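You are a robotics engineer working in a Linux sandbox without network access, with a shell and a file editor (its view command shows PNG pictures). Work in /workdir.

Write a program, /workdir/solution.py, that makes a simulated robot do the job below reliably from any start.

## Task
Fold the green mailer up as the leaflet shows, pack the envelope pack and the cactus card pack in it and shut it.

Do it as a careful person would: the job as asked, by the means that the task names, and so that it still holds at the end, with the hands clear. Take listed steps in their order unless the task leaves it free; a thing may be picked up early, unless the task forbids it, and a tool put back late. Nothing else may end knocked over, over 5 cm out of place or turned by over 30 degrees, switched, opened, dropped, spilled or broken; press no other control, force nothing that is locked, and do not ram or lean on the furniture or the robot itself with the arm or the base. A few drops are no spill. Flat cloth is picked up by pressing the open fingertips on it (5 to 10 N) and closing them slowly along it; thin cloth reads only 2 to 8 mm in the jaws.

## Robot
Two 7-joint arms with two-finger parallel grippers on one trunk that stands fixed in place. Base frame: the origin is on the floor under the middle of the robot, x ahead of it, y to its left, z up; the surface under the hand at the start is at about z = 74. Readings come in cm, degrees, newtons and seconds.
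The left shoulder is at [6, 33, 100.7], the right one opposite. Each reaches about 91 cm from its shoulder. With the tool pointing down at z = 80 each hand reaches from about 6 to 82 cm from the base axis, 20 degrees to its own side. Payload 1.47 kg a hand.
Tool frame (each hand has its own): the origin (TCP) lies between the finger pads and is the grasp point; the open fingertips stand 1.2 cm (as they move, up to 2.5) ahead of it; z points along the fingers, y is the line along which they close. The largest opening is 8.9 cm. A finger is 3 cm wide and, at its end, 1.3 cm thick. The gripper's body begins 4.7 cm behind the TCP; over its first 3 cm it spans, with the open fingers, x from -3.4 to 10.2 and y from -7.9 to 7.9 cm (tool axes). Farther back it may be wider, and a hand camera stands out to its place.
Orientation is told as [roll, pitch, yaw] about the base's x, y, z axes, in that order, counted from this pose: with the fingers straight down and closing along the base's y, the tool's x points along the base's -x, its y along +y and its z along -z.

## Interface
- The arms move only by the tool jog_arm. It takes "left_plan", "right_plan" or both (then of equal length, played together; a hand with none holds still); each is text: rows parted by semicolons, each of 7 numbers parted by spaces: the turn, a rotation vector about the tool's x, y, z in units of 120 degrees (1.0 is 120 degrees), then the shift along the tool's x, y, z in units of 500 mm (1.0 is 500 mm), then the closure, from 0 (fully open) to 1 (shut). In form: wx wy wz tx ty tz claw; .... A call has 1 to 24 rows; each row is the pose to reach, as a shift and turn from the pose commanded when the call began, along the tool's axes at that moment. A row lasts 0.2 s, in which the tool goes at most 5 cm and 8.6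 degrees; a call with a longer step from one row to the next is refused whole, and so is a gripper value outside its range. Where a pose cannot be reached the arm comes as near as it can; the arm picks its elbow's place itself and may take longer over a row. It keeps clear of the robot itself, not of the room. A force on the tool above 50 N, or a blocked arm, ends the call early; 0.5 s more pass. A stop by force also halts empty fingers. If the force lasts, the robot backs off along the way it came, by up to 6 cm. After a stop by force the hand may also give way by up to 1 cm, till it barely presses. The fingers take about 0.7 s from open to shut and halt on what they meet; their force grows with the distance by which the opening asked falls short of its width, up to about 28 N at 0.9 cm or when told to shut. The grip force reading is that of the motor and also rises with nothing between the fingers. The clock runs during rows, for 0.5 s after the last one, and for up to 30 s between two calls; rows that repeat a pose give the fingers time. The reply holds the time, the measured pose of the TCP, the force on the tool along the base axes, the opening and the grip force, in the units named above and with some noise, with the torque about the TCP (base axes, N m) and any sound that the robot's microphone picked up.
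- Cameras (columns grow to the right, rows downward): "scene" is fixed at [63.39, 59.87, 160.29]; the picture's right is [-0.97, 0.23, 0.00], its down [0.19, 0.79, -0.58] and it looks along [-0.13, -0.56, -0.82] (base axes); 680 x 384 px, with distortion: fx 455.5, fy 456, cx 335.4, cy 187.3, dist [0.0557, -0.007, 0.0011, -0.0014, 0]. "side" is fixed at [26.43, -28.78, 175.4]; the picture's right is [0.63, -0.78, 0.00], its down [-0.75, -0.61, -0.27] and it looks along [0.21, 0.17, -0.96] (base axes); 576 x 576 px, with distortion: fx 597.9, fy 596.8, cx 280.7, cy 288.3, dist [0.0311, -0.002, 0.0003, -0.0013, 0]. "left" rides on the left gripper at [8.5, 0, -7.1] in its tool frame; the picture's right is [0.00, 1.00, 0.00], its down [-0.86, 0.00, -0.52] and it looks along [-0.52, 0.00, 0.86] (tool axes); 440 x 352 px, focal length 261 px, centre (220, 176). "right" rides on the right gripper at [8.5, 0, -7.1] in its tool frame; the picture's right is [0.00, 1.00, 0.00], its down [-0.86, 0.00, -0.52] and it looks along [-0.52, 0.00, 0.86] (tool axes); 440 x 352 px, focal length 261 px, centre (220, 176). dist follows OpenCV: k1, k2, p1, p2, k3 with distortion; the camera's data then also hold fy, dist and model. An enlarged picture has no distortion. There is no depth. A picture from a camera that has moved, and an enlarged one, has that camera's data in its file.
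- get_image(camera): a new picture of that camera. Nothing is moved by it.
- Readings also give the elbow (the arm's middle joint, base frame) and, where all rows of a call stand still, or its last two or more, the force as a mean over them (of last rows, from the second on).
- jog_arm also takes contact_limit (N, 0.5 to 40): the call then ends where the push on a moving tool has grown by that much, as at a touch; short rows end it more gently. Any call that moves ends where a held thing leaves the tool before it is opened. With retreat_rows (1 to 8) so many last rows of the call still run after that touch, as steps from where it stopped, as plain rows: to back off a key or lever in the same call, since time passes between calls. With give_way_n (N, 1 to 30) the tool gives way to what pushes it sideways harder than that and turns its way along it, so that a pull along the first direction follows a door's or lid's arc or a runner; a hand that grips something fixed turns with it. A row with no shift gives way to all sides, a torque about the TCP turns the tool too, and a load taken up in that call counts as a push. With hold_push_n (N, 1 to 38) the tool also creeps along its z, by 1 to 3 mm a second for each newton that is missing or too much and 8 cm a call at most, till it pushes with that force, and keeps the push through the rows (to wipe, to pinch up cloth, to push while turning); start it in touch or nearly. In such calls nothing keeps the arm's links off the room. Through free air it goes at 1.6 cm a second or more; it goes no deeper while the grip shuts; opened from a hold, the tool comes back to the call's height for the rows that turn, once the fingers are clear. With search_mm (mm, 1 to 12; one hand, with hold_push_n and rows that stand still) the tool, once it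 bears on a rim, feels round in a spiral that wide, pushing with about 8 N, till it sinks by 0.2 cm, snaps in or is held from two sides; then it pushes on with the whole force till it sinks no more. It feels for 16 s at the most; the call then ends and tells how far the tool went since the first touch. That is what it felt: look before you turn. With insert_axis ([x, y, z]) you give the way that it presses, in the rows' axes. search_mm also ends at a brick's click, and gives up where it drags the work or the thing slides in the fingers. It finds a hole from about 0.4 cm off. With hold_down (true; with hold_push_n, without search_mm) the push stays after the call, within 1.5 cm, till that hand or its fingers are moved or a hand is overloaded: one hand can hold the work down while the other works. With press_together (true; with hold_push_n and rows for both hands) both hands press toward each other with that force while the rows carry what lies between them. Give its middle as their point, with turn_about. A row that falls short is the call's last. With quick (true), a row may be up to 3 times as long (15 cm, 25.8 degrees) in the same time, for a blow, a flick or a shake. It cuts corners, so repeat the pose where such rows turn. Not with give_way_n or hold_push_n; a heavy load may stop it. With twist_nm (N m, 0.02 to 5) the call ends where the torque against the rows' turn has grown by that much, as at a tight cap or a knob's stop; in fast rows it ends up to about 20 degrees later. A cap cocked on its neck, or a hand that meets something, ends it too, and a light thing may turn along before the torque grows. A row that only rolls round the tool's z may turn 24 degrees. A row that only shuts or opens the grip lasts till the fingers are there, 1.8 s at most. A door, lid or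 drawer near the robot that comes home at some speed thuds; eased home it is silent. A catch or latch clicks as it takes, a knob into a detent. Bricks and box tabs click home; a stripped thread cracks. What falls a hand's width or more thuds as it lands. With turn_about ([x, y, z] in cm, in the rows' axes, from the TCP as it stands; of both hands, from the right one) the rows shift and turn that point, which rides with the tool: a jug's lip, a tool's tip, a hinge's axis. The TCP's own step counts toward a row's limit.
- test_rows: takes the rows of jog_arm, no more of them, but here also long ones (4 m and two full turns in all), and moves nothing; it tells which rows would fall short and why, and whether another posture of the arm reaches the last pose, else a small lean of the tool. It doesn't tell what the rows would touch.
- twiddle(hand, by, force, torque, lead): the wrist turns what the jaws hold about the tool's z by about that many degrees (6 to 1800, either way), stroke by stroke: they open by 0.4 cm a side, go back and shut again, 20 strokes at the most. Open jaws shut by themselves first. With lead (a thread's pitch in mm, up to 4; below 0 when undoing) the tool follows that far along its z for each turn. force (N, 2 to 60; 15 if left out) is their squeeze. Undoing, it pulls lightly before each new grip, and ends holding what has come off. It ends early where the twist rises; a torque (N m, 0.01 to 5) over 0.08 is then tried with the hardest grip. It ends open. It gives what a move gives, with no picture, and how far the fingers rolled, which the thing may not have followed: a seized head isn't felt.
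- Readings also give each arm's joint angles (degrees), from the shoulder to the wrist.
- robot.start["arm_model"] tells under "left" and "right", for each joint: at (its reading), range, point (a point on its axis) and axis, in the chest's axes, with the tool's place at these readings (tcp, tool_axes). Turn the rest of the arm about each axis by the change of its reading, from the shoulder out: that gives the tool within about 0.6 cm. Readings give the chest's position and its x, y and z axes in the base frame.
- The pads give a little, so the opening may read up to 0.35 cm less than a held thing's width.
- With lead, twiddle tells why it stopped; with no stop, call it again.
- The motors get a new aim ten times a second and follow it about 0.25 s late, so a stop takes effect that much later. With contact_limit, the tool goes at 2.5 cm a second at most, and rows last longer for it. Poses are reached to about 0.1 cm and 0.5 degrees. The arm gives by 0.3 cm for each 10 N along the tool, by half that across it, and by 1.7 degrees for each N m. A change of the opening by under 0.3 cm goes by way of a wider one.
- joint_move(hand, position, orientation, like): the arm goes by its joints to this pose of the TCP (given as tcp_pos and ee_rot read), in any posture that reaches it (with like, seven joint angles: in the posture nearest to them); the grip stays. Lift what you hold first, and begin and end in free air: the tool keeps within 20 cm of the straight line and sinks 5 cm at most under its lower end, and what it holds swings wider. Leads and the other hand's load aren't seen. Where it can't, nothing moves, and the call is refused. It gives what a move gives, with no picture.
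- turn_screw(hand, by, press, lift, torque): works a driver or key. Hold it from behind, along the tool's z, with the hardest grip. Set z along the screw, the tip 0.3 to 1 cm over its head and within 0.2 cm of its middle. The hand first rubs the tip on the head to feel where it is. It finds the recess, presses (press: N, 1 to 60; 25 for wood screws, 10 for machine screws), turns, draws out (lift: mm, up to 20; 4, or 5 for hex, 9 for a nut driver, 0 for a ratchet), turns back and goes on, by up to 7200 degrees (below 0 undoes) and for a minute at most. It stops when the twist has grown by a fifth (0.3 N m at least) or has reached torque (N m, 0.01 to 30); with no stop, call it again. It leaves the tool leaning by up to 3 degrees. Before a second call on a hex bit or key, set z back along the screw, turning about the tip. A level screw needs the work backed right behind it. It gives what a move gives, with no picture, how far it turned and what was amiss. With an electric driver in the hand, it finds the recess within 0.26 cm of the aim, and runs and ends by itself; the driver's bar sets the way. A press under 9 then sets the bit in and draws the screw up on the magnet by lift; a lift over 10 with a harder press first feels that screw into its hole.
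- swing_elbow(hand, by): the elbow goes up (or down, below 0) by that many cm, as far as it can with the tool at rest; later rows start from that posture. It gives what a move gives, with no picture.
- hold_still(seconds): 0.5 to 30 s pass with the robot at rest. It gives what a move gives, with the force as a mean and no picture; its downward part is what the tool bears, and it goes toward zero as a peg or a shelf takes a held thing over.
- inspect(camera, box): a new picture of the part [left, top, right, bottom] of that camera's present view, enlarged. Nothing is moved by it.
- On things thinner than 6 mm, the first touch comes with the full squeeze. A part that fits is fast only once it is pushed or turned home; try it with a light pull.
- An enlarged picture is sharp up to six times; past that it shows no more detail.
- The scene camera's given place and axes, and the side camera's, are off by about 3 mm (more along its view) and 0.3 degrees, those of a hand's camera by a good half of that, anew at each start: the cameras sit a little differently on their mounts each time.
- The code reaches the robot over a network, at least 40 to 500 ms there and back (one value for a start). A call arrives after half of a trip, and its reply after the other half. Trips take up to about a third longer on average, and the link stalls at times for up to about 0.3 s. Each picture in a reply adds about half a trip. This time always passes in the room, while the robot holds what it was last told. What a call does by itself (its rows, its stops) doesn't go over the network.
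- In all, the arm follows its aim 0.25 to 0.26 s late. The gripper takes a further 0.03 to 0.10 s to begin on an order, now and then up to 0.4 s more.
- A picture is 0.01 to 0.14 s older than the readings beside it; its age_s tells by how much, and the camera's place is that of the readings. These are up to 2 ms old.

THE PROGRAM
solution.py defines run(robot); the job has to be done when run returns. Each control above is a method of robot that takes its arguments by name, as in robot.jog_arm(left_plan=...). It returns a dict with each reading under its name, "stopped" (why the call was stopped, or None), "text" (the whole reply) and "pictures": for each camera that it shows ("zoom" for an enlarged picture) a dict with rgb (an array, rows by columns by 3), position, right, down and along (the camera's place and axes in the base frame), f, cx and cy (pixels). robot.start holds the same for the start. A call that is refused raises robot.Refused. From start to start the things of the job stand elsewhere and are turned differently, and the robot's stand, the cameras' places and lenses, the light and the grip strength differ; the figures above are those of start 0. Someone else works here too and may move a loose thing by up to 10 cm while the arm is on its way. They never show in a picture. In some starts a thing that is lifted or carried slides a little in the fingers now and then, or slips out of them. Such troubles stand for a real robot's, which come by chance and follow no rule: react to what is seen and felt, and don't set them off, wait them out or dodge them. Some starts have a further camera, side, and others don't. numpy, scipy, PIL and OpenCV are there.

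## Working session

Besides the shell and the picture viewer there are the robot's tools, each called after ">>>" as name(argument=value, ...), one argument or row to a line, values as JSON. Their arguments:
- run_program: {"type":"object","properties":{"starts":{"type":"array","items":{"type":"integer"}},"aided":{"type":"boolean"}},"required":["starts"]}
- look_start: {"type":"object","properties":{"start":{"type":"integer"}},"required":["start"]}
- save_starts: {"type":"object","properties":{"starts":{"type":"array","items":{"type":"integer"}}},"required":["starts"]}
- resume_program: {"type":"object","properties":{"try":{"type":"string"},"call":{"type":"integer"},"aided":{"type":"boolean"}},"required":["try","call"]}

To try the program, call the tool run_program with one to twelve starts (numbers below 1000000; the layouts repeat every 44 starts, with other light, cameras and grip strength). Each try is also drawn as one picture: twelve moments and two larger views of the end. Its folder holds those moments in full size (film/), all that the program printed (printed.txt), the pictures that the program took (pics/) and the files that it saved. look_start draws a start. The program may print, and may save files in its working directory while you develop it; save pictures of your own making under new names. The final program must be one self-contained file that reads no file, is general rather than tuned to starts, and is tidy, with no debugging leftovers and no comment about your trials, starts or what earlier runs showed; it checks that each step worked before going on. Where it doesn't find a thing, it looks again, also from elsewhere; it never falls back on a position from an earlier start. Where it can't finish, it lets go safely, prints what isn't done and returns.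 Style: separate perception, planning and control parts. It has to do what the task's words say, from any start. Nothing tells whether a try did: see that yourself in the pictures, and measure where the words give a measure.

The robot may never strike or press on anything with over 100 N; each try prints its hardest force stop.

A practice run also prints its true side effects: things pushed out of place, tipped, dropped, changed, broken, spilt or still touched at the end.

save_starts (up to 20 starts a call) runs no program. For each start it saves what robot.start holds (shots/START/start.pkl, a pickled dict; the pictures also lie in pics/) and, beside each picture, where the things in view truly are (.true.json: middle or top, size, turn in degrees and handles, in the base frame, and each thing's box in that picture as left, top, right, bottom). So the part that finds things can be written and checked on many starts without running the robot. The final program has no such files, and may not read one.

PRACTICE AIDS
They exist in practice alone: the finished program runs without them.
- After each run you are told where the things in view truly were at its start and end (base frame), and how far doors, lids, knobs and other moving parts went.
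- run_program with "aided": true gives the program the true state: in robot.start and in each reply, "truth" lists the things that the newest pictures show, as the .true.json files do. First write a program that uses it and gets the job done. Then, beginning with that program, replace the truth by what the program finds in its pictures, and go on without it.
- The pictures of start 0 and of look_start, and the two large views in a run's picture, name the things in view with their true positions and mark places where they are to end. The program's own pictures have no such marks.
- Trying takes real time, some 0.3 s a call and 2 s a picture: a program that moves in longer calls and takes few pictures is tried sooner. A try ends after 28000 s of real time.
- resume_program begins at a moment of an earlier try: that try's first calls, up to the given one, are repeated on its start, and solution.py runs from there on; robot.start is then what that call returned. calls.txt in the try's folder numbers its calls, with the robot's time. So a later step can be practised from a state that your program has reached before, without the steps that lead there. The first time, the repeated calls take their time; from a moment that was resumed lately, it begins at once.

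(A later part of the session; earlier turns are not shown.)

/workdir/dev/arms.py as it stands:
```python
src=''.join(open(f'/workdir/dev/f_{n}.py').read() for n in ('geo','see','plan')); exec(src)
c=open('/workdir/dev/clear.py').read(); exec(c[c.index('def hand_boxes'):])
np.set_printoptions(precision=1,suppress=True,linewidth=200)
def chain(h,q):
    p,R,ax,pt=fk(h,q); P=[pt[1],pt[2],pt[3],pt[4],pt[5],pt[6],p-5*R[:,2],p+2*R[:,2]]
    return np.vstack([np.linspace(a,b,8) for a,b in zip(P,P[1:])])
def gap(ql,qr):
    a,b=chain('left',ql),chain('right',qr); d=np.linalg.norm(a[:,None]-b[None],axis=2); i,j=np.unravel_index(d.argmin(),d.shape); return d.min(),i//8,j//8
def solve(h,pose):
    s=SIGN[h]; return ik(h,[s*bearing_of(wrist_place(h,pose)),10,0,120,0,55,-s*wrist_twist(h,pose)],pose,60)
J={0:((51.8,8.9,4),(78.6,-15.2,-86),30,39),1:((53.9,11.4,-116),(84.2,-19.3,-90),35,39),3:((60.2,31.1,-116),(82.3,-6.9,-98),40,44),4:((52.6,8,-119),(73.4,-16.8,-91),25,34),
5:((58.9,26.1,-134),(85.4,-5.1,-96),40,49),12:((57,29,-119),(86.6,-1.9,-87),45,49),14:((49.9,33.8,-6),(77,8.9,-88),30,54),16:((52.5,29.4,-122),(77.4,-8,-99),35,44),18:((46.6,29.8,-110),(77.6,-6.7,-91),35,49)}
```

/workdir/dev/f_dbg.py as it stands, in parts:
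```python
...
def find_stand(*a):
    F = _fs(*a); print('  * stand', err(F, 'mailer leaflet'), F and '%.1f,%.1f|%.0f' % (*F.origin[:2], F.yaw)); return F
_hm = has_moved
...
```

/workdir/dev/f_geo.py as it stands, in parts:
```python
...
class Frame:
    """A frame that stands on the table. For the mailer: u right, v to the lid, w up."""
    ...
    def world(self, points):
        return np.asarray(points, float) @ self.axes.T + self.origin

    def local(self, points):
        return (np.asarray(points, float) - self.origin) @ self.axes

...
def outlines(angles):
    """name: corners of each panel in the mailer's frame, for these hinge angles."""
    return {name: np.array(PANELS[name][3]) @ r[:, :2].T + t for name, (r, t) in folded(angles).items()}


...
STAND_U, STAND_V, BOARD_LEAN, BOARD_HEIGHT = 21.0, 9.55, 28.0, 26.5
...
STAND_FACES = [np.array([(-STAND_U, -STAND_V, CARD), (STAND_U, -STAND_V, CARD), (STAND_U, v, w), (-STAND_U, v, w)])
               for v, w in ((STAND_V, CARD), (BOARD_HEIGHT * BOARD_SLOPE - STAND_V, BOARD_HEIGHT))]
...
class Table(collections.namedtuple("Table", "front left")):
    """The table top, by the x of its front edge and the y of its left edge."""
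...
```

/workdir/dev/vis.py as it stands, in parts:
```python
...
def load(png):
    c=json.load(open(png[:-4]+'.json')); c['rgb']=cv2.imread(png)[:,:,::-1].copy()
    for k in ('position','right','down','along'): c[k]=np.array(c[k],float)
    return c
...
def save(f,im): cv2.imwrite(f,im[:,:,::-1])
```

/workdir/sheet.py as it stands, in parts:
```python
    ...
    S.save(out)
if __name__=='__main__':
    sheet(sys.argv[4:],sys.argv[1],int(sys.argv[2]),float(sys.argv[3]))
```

```bash
cd /workdir && sed -n 1,110p runs/048_start14/log.txt | cut -c1-230
```

```text
#### 0 finding the things call 0 t=0
1 4s look:950 L(6.1,-8.3,43.6)w8.9 GM(49.9,33.8,74.2|-6) EP(57.4,2.7,74.8|-12) CCP(41.2,-7.0,74.9|-114) ML(77.0,8.9,87.3|-88) 
  * stand err(-0.23,0.04|-0.3) 76.8,8.9|-88
  * fit call 6 v2 s1 err(-0.18,0.26|-0.4) q0.014 
  * pack ep err(-0.50,-0.01|-0.5) 
  * pack ccp err(-0.55,-0.08|0.3) 
#### 1 making room call 6 t=9
  * pack ccp err(0.10,-0.43|0.5) 
12 18s pick:1100 R(-4.0,-40.7,5.6)w8.9 CCP(42.5,-9.4,74.9|-111) 
13 20s pick:1101 R(-4.1,-41.7,2.0)w8.9F(1,-2,8) CCP(43.9,-12.0,75.0|-106/2) 
14 21s pick:1101 R(-3.6,-41.6,1.6)w4.2F(3,-2,15)q49,20,-11,125,-4,45,-25 CCP(43.2,-11.9,74.8|-108/1) stopped in row 1 (right hand): the force on the tool passed its limit at 50 N (the readings are from after the
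!!!! both:796 < go:799 < grip:803 < pick:1101 < make_room:1083 Failed('the right arm was stopped: stopped in row 1 (right hand): the force on the tool passed its limit at 50 N (the readings are from after the stop); the commanded 
15 22s hands_off:1057 R(-3.3,-41.5,1.9)w0.0F(0,1,2) CCP(43.0,-11.9,74.9|-112) 
16 23s hands_off:1061 R(-3.3,-41.5,1.8)w2.0F(1,0,3) 
17 24s hands_off:1062 R(-3.1,-39.8,9.5)w2.0 
#### 1 making room call 20 t=29
  * pack ccp err(-0.19,-0.50|-0.5) 
  * pack ccp err(-0.10,-0.40|-0.1) 
28 38s pick:1100 R(-1.4,-45.8,5.6)w8.8 
29 40s pick:1101 R(-1.8,-46.5,1.6)w8.8 
30 42s pick:1101 R(-1.8,-46.7,0.7)w5.4 
31 43s carry:1111 R(-1.9,-46.8,3.5)w5.4 CCP(43.3,-12.1,77.6|-112) 
32 44s carry:1111 R(-7.6,-59.1,3.3)w0.0q31,-7,-9,156,-20,37,-52 CCP(38.4,-19.7,74.9|-98) stopped in row 4 (right hand): the held thing left the tool; the commanded pose is now the measured one
!!!! both:796 < go:799 < travel:832 < carry:1111 < make_room:1085 Failed('the right arm was stopped: stopped in row 4 (right hand): the held thing left the tool; the commanded pose is now the measured one')
33 46s hands_off:1061 R(-7.6,-59.2,3.2)w2.0 
34 47s hands_off:1062 R(-7.9,-57.4,11.1)w2.0 
#### 1 making room call 37 t=52
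  * pack ep err(-0.36,-0.11|-0.7) 
  * pack ccp err(-0.48,-0.30|0.3) 
  * pack ccp err(0.04,-0.25|-0.1) 
44 62s pick:1100 R(-5.8,-53.6,5.6)w8.9 
45 64s pick:1101 R(-5.8,-54.4,1.7)w8.9 
46 65s pick:1101 R(-5.8,-54.7,0.6)w5.4 
47 66s carry:1111 R(-5.9,-54.6,3.4)w5.4 CCP(38.4,-19.8,77.7|-98) 
48 67s carry:1111 R(-8.2,-59.4,3.3)w5.4 CCP(35.6,-24.2,77.7|-90) 
49 69s set_down:1119 R(-8.1,-59.3,1.7)w5.4 CCP(35.7,-24.1,75.9|-90) 
50 71s set_down:1120 R(-8.0,-59.3,0.5)w5.4 CCP(35.7,-24.1,74.9|-90) 
51 72s set_down:1123 R(-8.0,-59.2,0.9)w7.1 
52 73s set_down:1123 R(-8.5,-57.5,9.7)w7.1 
  * pack ccp err(0.05,-0.20|0.0) 
  * pack ep err(-0.05,0.25|0.0) 
58 81s pick:1100 R(9.7,-29.7,5.4)w8.9 
59 82s pick:1101 R(10.4,-29.9,1.5)w8.9 
60 84s pick:1101 R(10.6,-29.9,0.6)w5.7 
61 85s carry:1111 R(10.5,-29.9,3.1)w5.7 EP(57.3,2.9,77.4|-12) 
62 88s carry:1111 R(4.7,-57.7,3.2)w5.7 EP(48.6,-24.2,77.4|-90) 
63 90s set_down:1119 R(4.8,-57.8,1.6)w5.7 EP(48.7,-24.3,75.9|-90) 
64 92s set_down:1120 R(4.7,-57.7,0.5)w5.7 EP(48.6,-24.3,74.8|-90) 
65 92s set_down:1123 R(4.7,-57.6,0.9)w7.4 
66 94s set_down:1123 R(4.7,-56.0,9.9)w7.4 
  * pack ep err(0.00,-0.30|0.0) 
#### 2 laying out the blank call 70 t=100
  * fit call 73 v1 s1 err(0.03,0.05|-0.1) q0.000 
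  * stand err(0.14,0.03|-0.6) 77.1,8.9|-89
  * pinch way -179 depth 4.1 mid -19.5 hold [40.2 27.4 74. ]
76 110s slide:1158 L(0.2,9.1,0.4)w8.9 
79 115s slide:1160 L(-1.2,9.6,0.0)w8.9F(6,-1,15) GM(45.2,35.1,74.1|-5) 
80 116s slide:1161 L(-1.1,9.6,2.0)w8.9 GM(44.6,35.0,74.1|-5) 
  * fit call 84 v1 s1 err(-0.11,0.06|0.1) q0.000 
  * stand err(-4.87,1.95|0.2) 72.1,10.9|-88
  * pinch way -178 depth 4.0 mid -19.3 hold [34.9 28.9 74. ]
87 128s slide:1158 L(-0.1,8.9,0.2)w8.9 
90 133s slide:1160 L(0.0,9.3,0.2)w8.9F(-0,-1,12) 
91 134s slide:1161 L(-0.4,9.2,2.3)w8.9 
  * fit call 95 v1 s1 err(-0.12,-0.06|0.4) q0.000 
  * stand err(-4.78,1.89|0.3) 72.2,10.8|-88
  * pinch way -178 depth 4.0 mid -19.4 hold [35.  28.7 74. ]
98 146s slide:1158 L(-0.1,8.8,0.2)w8.9 
102 152s slide:1160 L(-0.1,9.5,0.0)w8.9F(0,-4,14) 
103 153s slide:1161 L(-0.6,9.3,2.3)w8.9 
  * fit call 107 v1 s1 err(-0.12,0.08|0.1) q0.000 
  * stand err(-4.90,1.96|0.2) 72.1,10.9|-88
  * pinch way -173 depth 4.1 mid -19.5 hold [35.2 26.4 74. ]
110 165s slide:1158 L(-0.1,9.1,0.2)w8.9 
113 170s slide:1160 L(-0.1,8.6,0.2)w8.9F(-1,4,14) 
114 171s slide:1161 L(-0.2,8.4,2.4)w8.9 
  * fit call 118 v1 s1 err(0.02,0.05|0.4) q0.000 
  * stand err(-4.71,1.94|0.4) 72.3,10.8|-88
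  * pinch way -178 depth 4.0 mid -19.5 hold [35.  28.8 74. ]
121 183s slide:1158 L(-0.1,9.0,0.3)w8.9 
124 188s slide:1160 L(-0.1,9.4,0.1)w8.9F(1,-1,12) 
125 189s slide:1161 L(-0.2,9.3,2.4)w8.9 
  * fit call 129 v1 s1 err(-0.24,-0.00|0.3) q0.000 
  * stand err(-4.91,2.05|0.5) 72.1,11.0|-88
  * pinch way -173 depth 4.1 mid -19.4 hold [35.1 26.3 74. ]
132 200s slide:1158 L(-0.1,8.8,0.2)w8.9 
135 205s slide:1160 L(-0.1,8.6,0.1)w8.9F(-1,1,14) 
136 206s slide:1161 L(-0.3,8.4,2.4)w8.9 
  * fit call 140 v1 s1 err(-0.20,0.02|0.2) q0.000 
  * stand err(-4.96,2.00|0.4) 72.0,10.9|-88
  * pinch way -178 depth 4.0 mid -19.3 hold [34.7 28.8 74. ]
143 218s push_stan:1171 R(15.9,-3.8,21.0)w7.4 ML(72.1,10.8,87.3|-87) 
147 224s push_stan:1174 L(-9.3,-7.1,0.2)w0.0 
150 229s push_stan:1175 L(-9.3,-7.1,0.2)w0.0F(-13,0,34) 
151 231s push_stan:1179 L(-9.3,-7.0,0.1)w0.0F(-12,-1,33) R(17.6,-3.0,2.0)w0.0F(-2,-1,2) 
152 233s push_stan:1179 L(-9.3,-7.0,0.3)w0.0F(-7,1,32) R(17.8,-3.0,2.1)w0.0F(-8,-1,4) 
153 234s push_stan:1179 L(-9.3,-7.0,0.2)w0.0F(-3,1,32) R(17.7,-3.0,2.1)w0.0F(-11,1,3) GM(45.2,35.0,74.1|-5) 
154 236s push_stan:1179 L(-9.2,-7.0,0.2)w0.0F(1,1,32) R(17.9,-3.0,2.2)w0.0F(-16,-0,4) 
155 238s push_stan:1179 L(-9.3,-7.0,0.2)w0.0F(5,1,32) R(18.1,-3.0,2.2)w0.0F(-21,-1,6) GM(45.9,34.9,74.2|-5) 
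156 239s push_stan:1179 L(-9.3,-7.1,0.2)w0.0F(6,3,34) R(18.1,-3.1,2.3)w0.0F(-24,-2,6) 
157 248s push_stan:1184 L(-9.3,-6.9,0.1)w0.0F(8,2,33) R(18.1,-3.1,2.2)w0.0F(-20,-0,6) 
158 249s push_stan:1179 L(-9.3,-6.9,0.2)w0.0F(9,1,32) R(18.2,-3.1,2.2)w0.0F(-22,-2,6) 
159 250s push_stan:1179 L(-9.3,-6.9,0.2)w0.0F(7,1,35) R(18.4,-3.2,2.2)w0.0F(-25,-3,8) 
160 259s push_stan:1184 L(-9.4,-7.2,0.2)w0.0F(8,2,34) R(18.4,-2.9,2.2)w0.0F(-22,-1,6) GM(46.5,34.8,74.2|-6) 
161 260s push_stan:1179 L(-9.4,-7.2,0.2)w0.0F(9,2,34) R(18.5,-2.9,2.2)w0.0F(-23,-2,7) 
162 261s push_stan:1179 L(-9.4,-7.2,0.2)w0.0F(10,1,33) R(18.5,-2.9,2.3)w0.0F(-26,-2,6) 
163 270s push_stan:1184 L(-9.5,-7.2,0.2)w0.0F(10,1,33) R(18.7,-2.9,2.3)w0.0F(-22,-0,6) 
164 271s push_stan:1179 L(-9.5,-7.2,0.2)w0.0F(10,1,33) R(18.7,-3.0,2.3)w0.0F(-20,0,6) 
165 272s push_stan:1179 L(-9.5,-7.2,0.2)w0.0F(11,1,32) R(18.8,-3.1,2.1)w0.0F(-26,-2,7) 
166 281s push_stan:1184 L(-9.5,-7.4,0.1)w0.0F(11,2,33) R(19.1,-2.9,2.3)w0.0F(-23,-1,7) 
```

```bash
cd /workdir && python3 - <<'E'
from PIL import Image
ims=[Image.open(f'shots/{s}/pics/000_scene.png').convert('RGB') for s in (0,1,3,4,5,12,14,16,18)]
W=Image.new('RGB',(680*3,384*3))
for i,m in enumerate(ims): W.paste(m,(680*(i%3),384*(i//3)))
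W.save('v/pinched.png')
E
cat shots/3/pics/000_scene.true.json | head -c 2500
```

```text
{"time_s": 0.0, "things": [{"name": "green mailer", "centre": [60.2, 31.1, 74.2], "size": [18.1, 11.7, 0.2], "yaw": -116.0, "tilt": 1, "foot_top_z": [74.0, 74.4], "box": [261, 214, 330, 267]}, {"name": "envelope pack", "centre": [47.6, -1.7, 74.8], "size": [9.2, 5.8, 1.6], "yaw": 79.0, "tilt": 0, "foot_top_z": [74.0, 75.6], "box": [353, 174, 381, 192]}, {"name": "green mailer inside", "top": [60.5, 30.9, 74.3], "size": [14.2, 9.1], "yaw": -116.0}, {"name": "cactus card pack", "centre": [57.2, -13.8, 74.9], "size": [8.8, 5.5, 1.8], "yaw": -152.0, "tilt": 0, "foot_top_z": [74.0, 75.8]}, {"name": "green mailer front wall", "centre": [52.2, 34.9, 74.2], "moves": "turns", "axis": [0.44, 0.9, 0.01], "pivot": [54.9, 33.6, 74.2], "now": 0.1, "shut_open": [90.0, 0.0], "box": [285, 236, 341, 279]}, {"name": "green mailer right inner wall", "centre": [52.1, 14.4, 74.1], "handles": [[51.1, 12.5, 74.1]], "moves": "turns", "axis": [-0.9, 0.44, 0.0], "pivot": [53.4, 17.1, 74.1], "now": 0.1, "shut_open": [90.0, 0.0], "box": [333, 204, 356, 224]}, {"name": "green mailer left front ear", "centre": [57.4, 45.1, 74.3], "handles": [[58.6, 46.8, 74.3]], "moves": "turns", "axis": [0.9, -0.44, 0.0], "pivot": [56.0, 42.9, 74.3], "now": -0.0, "shut_open": [90.0, 0.0], "box": [272, 267, 297, 286]}, {"name": "green mailer right front ear", "centre": [47.4, 24.6, 74.1], "handles": [[46.8, 22.6, 74.1]], "moves": "turns", "axis": [-0.9, 0.44, 0.0], "pivot": [48.3, 27.0, 74.1], "now": 0.7, "shut_open": [90.0, 0.0], "box": [330, 228, 350, 246]}, {"name": "green mailer right wall top", "centre": [53.5, 17.3, 74.1], "moves": "turns", "axis": [-0.9, 0.44, 0.0], "pivot": [53.6, 17.5, 74.1], "now": 0.2, "shut_open": [90.0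, 0.0]}, {"name": "green mailer left outer wall", "centre": [65.5, 41.9, 74.2], "moves": "turns", "axis": [0.9, -0.44, 0.0], "pivot": [64.1, 39.2, 74.3], "now": -1.2, "shut_open": [90.0, 0.0], "box": [246, 244, 285, 279]}, {"name": "green mailer right outer wall", "centre": [54.9, 20.2, 74.1], "moves": "turns", "axis": [-0.9, 0.44, 0.0], "pivot": [56.2, 22.9, 74.1], "now": 0.5, "shut_open": [90.0, 0.0], "box": [306, 207, 344, 235]}, {"name": "green mailer right back ear", "centre": [63.0, 17.0, 74.1], "handles": [[61.7, 15.3, 74.1]], "moves": "turns", "axis": [-0.9, 0.44, 0.0], "pivot": [64.3, 19.2, 74.1], "now": 0.6, "shut_open": [90.0, 0.0], "box": [294, 199, 315, 214]}, {"name": "green mailer left wall top", "centre": [66.9, 44.8, 74.2], "moves": "turns", "axis": [0.9, -0.4
```

View /workdir/v/pinched.png

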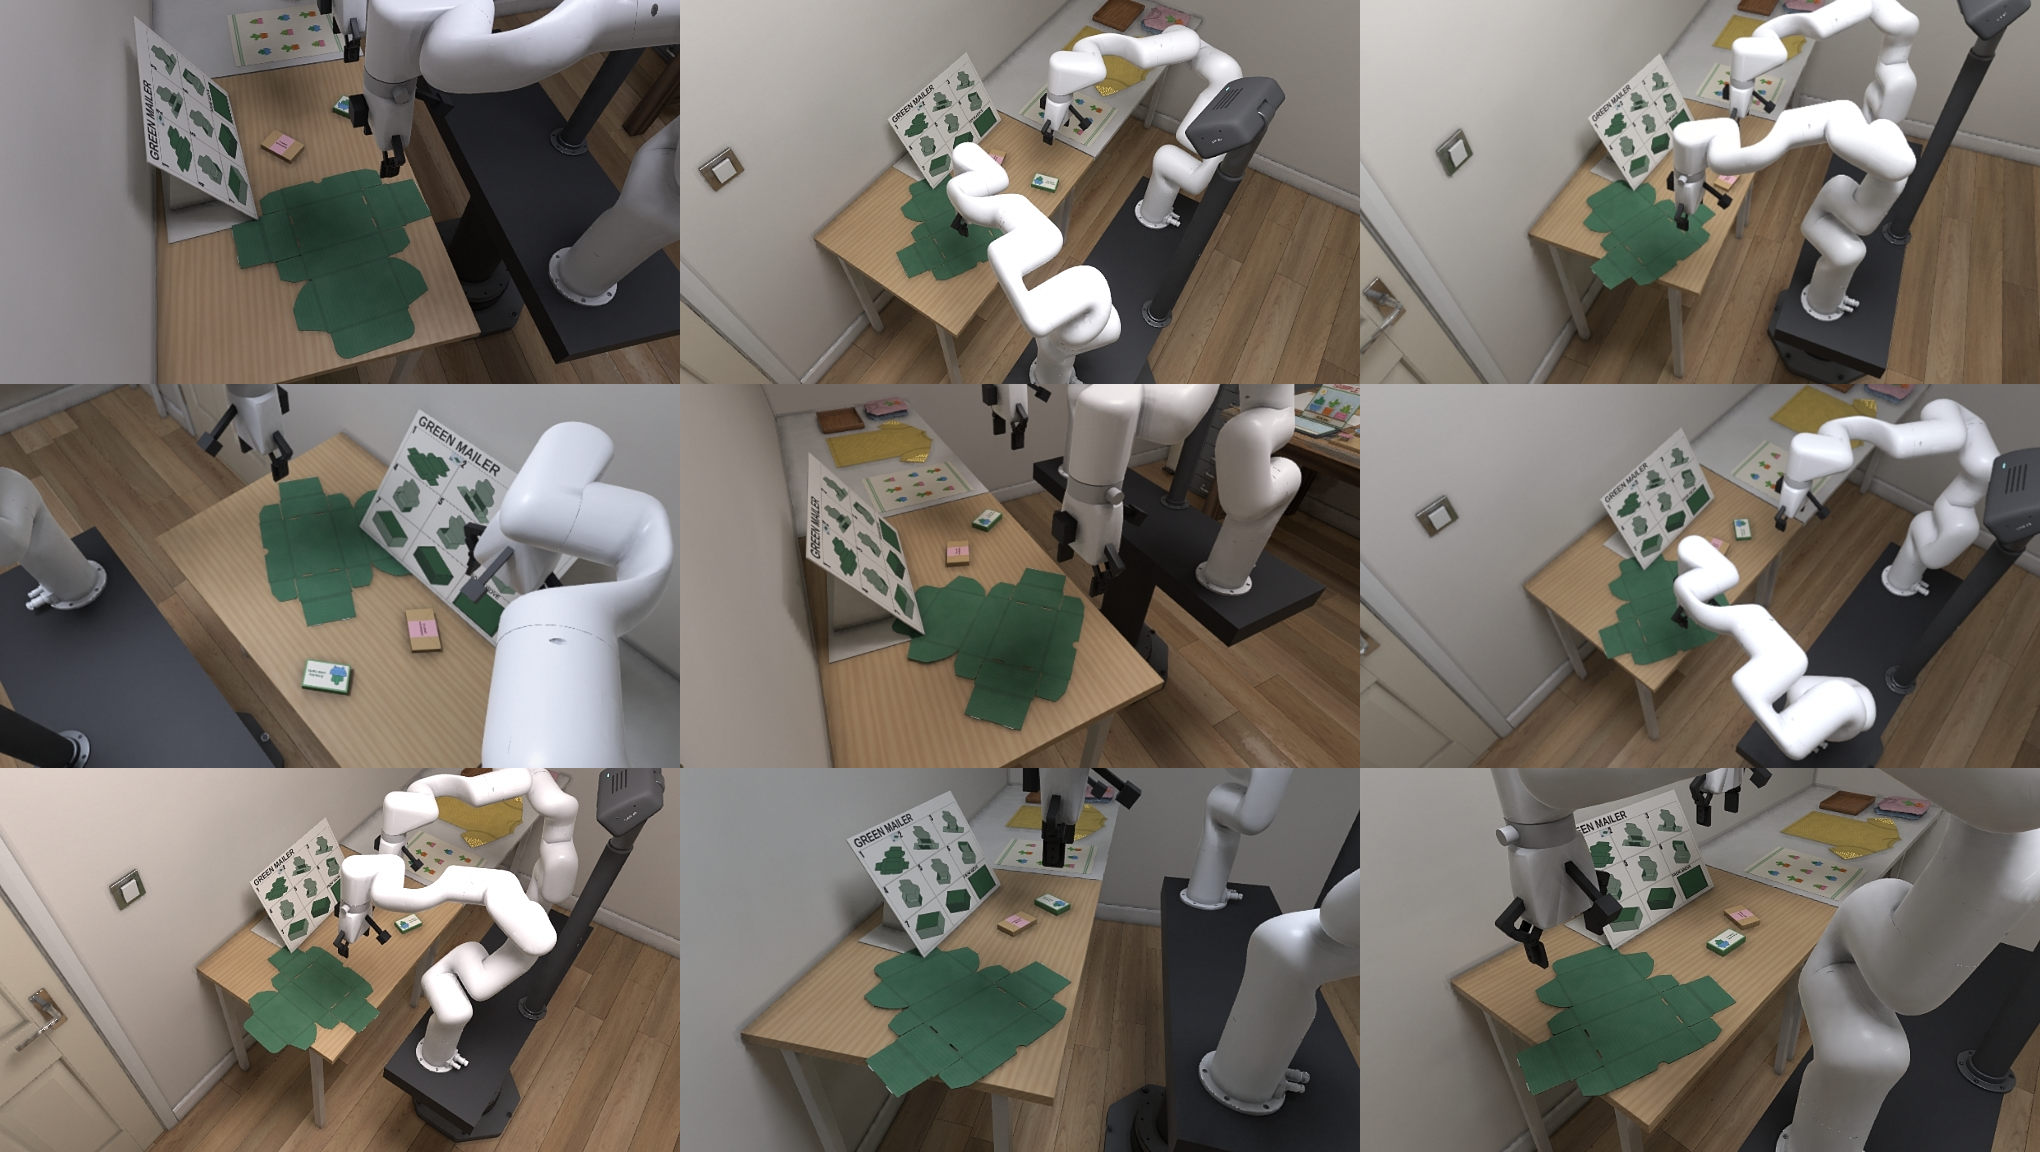

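```bash
cd /workdir && cat > dev/pz.py <<'E'
import json,sys
src=''.join(open(f'/workdir/dev/f_{n}.py').read() for n in ('geo','see','plan')); exec(src)
np.set_printoptions(precision=1,suppress=True,linewidth=200)
def truth(s):
    T={}
    for c in ('scene','side','left','right'):
        try: T.update({t['name']:t for t in json.load(open(f'/workdir/shots/{s}/pics/000_{c}.true.json'))['things']})
        except Exception: pass
    return T
def draw(img,ox,oy,box,stand,label,sc=6,col=(60,140,60),table=None):
    def px(p):
        l=stand.local(p); return np.rint(np.c_[ox+sc*(l[:,0]+21),oy-sc*(l[:,1]+STAND_V)]).astype(np.int32)
    for f in outlines({}).values(): cv2.polylines(img,[px(box.world(f))],True,col,1,cv2.LINE_AA)
    cv2.polylines(img,[px(stand.world(STAND_FACES[0]))],True,(0,0,0),1,cv2.LINE_AA)
    if table: cv2.polylines(img,[px(np.array([(table.front,table.left-60,74),(table.front,table.left,74),(table.front+60,table.left,74)]))],False,(0,100,200),1,cv2.LINE_AA)
    cv2.putText(img,label,(ox+10,oy-70),0,.5,(0,0,200),1,cv2.LINE_AA)
if __name__=='__main__':
    exec(open('/workdir/dev/arms.py').read().split('\n',8)[-1])
    img=np.full((3*400,4*480,3),255,np.uint8); k=0
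    for s in (0,1,3,4,5,11,12,14,16,17,18):
        T=truth(s); m,l=T['green mailer'],T['mailer leaflet']
        box,stand=Frame(*m['centre'][:2],m['yaw']),Frame(*l['centre'][:2],l['yaw'])
        tb=Table(*J[s][2:]) if s in J else None
        sub=np.full((400,480,3),255,np.uint8)
        draw(sub,250,125,box,stand,f'{s} E=%.0f,%.0f'%tuple(stand.world((-21,-9.55,0))[:2]),table=tb)
        img[400*(k//4):400*(k//4+1),480*(k%4):480*(k%4+1)]=sub; k+=1
    cv2.imwrite('/workdir/v/pz.png',img)
E
sed -i "s/exec(open('\/workdir\/dev\/arms.py').read().split('\\\\n',8)\[-1\])/a=open('\/workdir\/dev\/arms.py').read(); exec(a[a.index('J={'):])/" dev/pz.py; python3 dev/pz.py; grep -v "fit\|pack" runs/046_start1/log.txt | sed -n 1,75p | cut -c1-170 | tail -55
```

```text
#### 0 finding the things call 0 t=0
1 4s look:895 L(-12.9,-4.8,43.5)w8.9 GM(53.9,11.4,74.2|-116) EP(64.4,-21.3,74.8|106) CCP(43.5,-22.8,74.9|-164) 
  * stand (84.1,-19.3|-89) 84.1,-19.3|-89
#### 1 making room call 6 t=10
9 18s pick:1001 R(34.1,7.3,30.8)w8.9 ML(84.3,-19.1,87.3|-90) 
12 22s pick:1006 R(34.7,6.3,5.6)w8.9 
13 24s pick:1007 R(35.4,5.9,1.6)w8.9 
14 26s pick:1007 R(35.5,5.8,0.6)w5.4 
15 26s put:1018 R(35.7,5.8,3.0)w5.4 CCP(43.6,-23.2,77.3|-164) 
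16 28s put:1018 R(39.4,6.0,1.6)w5.4 CCP(42.1,-26.6,75.8|-164) 
17 30s put:1021 R(39.3,6.1,0.5)w5.4q19,12,-8,139,1,42,-6 CCP(42.1,-26.5,74.9|-164) stopped in row 5 (right hand): the force on the tool changed by as much as was asked; t
18 31s put:1022 R(39.3,6.1,0.9)w7.2 
19 32s put:1022 R(37.9,7.4,9.8)w7.2 
24 41s pick:1006 R(23.6,23.0,5.3)w8.9 
25 42s pick:1007 R(24.4,23.5,1.6)w8.9 
26 44s pick:1007 R(24.6,23.7,0.7)w5.7 
27 45s put:1018 R(24.7,23.5,3.0)w5.7 EP(64.2,-21.4,77.0|106) 
28 47s put:1018 R(33.8,17.5,1.5)w5.7 EP(54.9,-26.9,75.6|106) 
29 49s put:1021 R(33.7,17.4,0.6)w5.7q22,23,-11,124,-14,33,-82 EP(54.9,-26.8,74.8|106) stopped in row 6 (right hand): the force on the tool changed by as much as was asked
30 50s put:1022 R(33.6,17.3,1.0)w7.4 
31 52s put:1022 R(32.3,16.2,9.9)w7.4 
#### 2 laying out the blank call 34 t=58
  * stand err(-0.23,-0.09|0.3) 84.1,-19.2|-90
  * pinch way 160 depth 6.4 span -21.3..-11.6 hold [48.6  6.1 74. ]
40 69s slide:1051 L(0.1,8.9,0.3)w8.9q24,43,0,91,-0,46,-1 stopped in row 5 (left hand): the force on the tool changed by as much as was asked; the commanded pose now lies 
46 80s slide:1053 L(-0.0,8.6,0.2)w8.9F(-1,6,14) GM(46.5,13.7,74.1|-113) 
47 81s slide:1054 L(-0.1,8.4,1.9)w8.9 GM(45.8,13.9,74.2|-113) 
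  * stand err(-6.88,4.43|3.4) 77.4,-14.7|-87
  * pinch way 163 depth 6.4 span -21.3..-11.2 hold [41.1  8.7 74. ]
52 89s push_stan:1066 L(4.8,22.2,31.0)w8.9 ML(77.9,-14.9,87.3|-86) 
  REFUSED joint_move it found no way there; nothing moved
  REFUSED joint_move it found no way there; nothing moved
  REFUSED joint_move it found no way there; nothing moved
57 95s push_stan:1068 R(17.8,1.0,12.1)w1.8q32,-8,10,149,27,19,-11 right hand out of reach, approached as far as the arm can: row 12 (row 12: the arm would meet the other 
!!!! both:742 < go:745 < travel:778 < fly:799 < push_stand:1068 < lay_out_blank:1037 Failed('the right arm was stopped: out of reach')
58 97s hands_off:976 L(4.4,22.1,2.1)w8.8 
59 98s hands_off:977 L(4.6,22.1,2.3)w8.8q52,43,-23,104,-16,13,56 left hand out of reach, approached as far as the arm can: row 1 (row 1: the arm would meet the other arm;
60 99s hands_off:976 R(17.9,1.0,12.2)w4.3 
61 101s hands_off:977 R(20.9,0.5,19.5)w4.3 
Not done from laying out the blank on: the right arm was stopped: out of reachTraceback (most recent call last):
  File "/workdir/dev/pz.py", line 21, in <module>
    T=truth(s); m,l=T['green mailer'],T['mailer leaflet']
                                      ~^^^^^^^^^^^^^^^^^^
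KeyError: 'mailer leaflet'
```

View /workdir/v/pz.png

```text
The path /workdir/v/pz.png does not exist. Please provide a valid path.
```

```bash
cd /workdir && sed -i "s/T=truth(s); m,l=T\['green mailer'\],T\['mailer leaflet'\]/T=truth(s)\n        if 'mailer leaflet' not in T: print('no stand',s); continue\n        m,l=T['green mailer'],T['mailer leaflet']/" dev/pz.py && python3 dev/pz.py
```

```text
no stand 0
no stand 1
no stand 5
no stand 11
no stand 12
```

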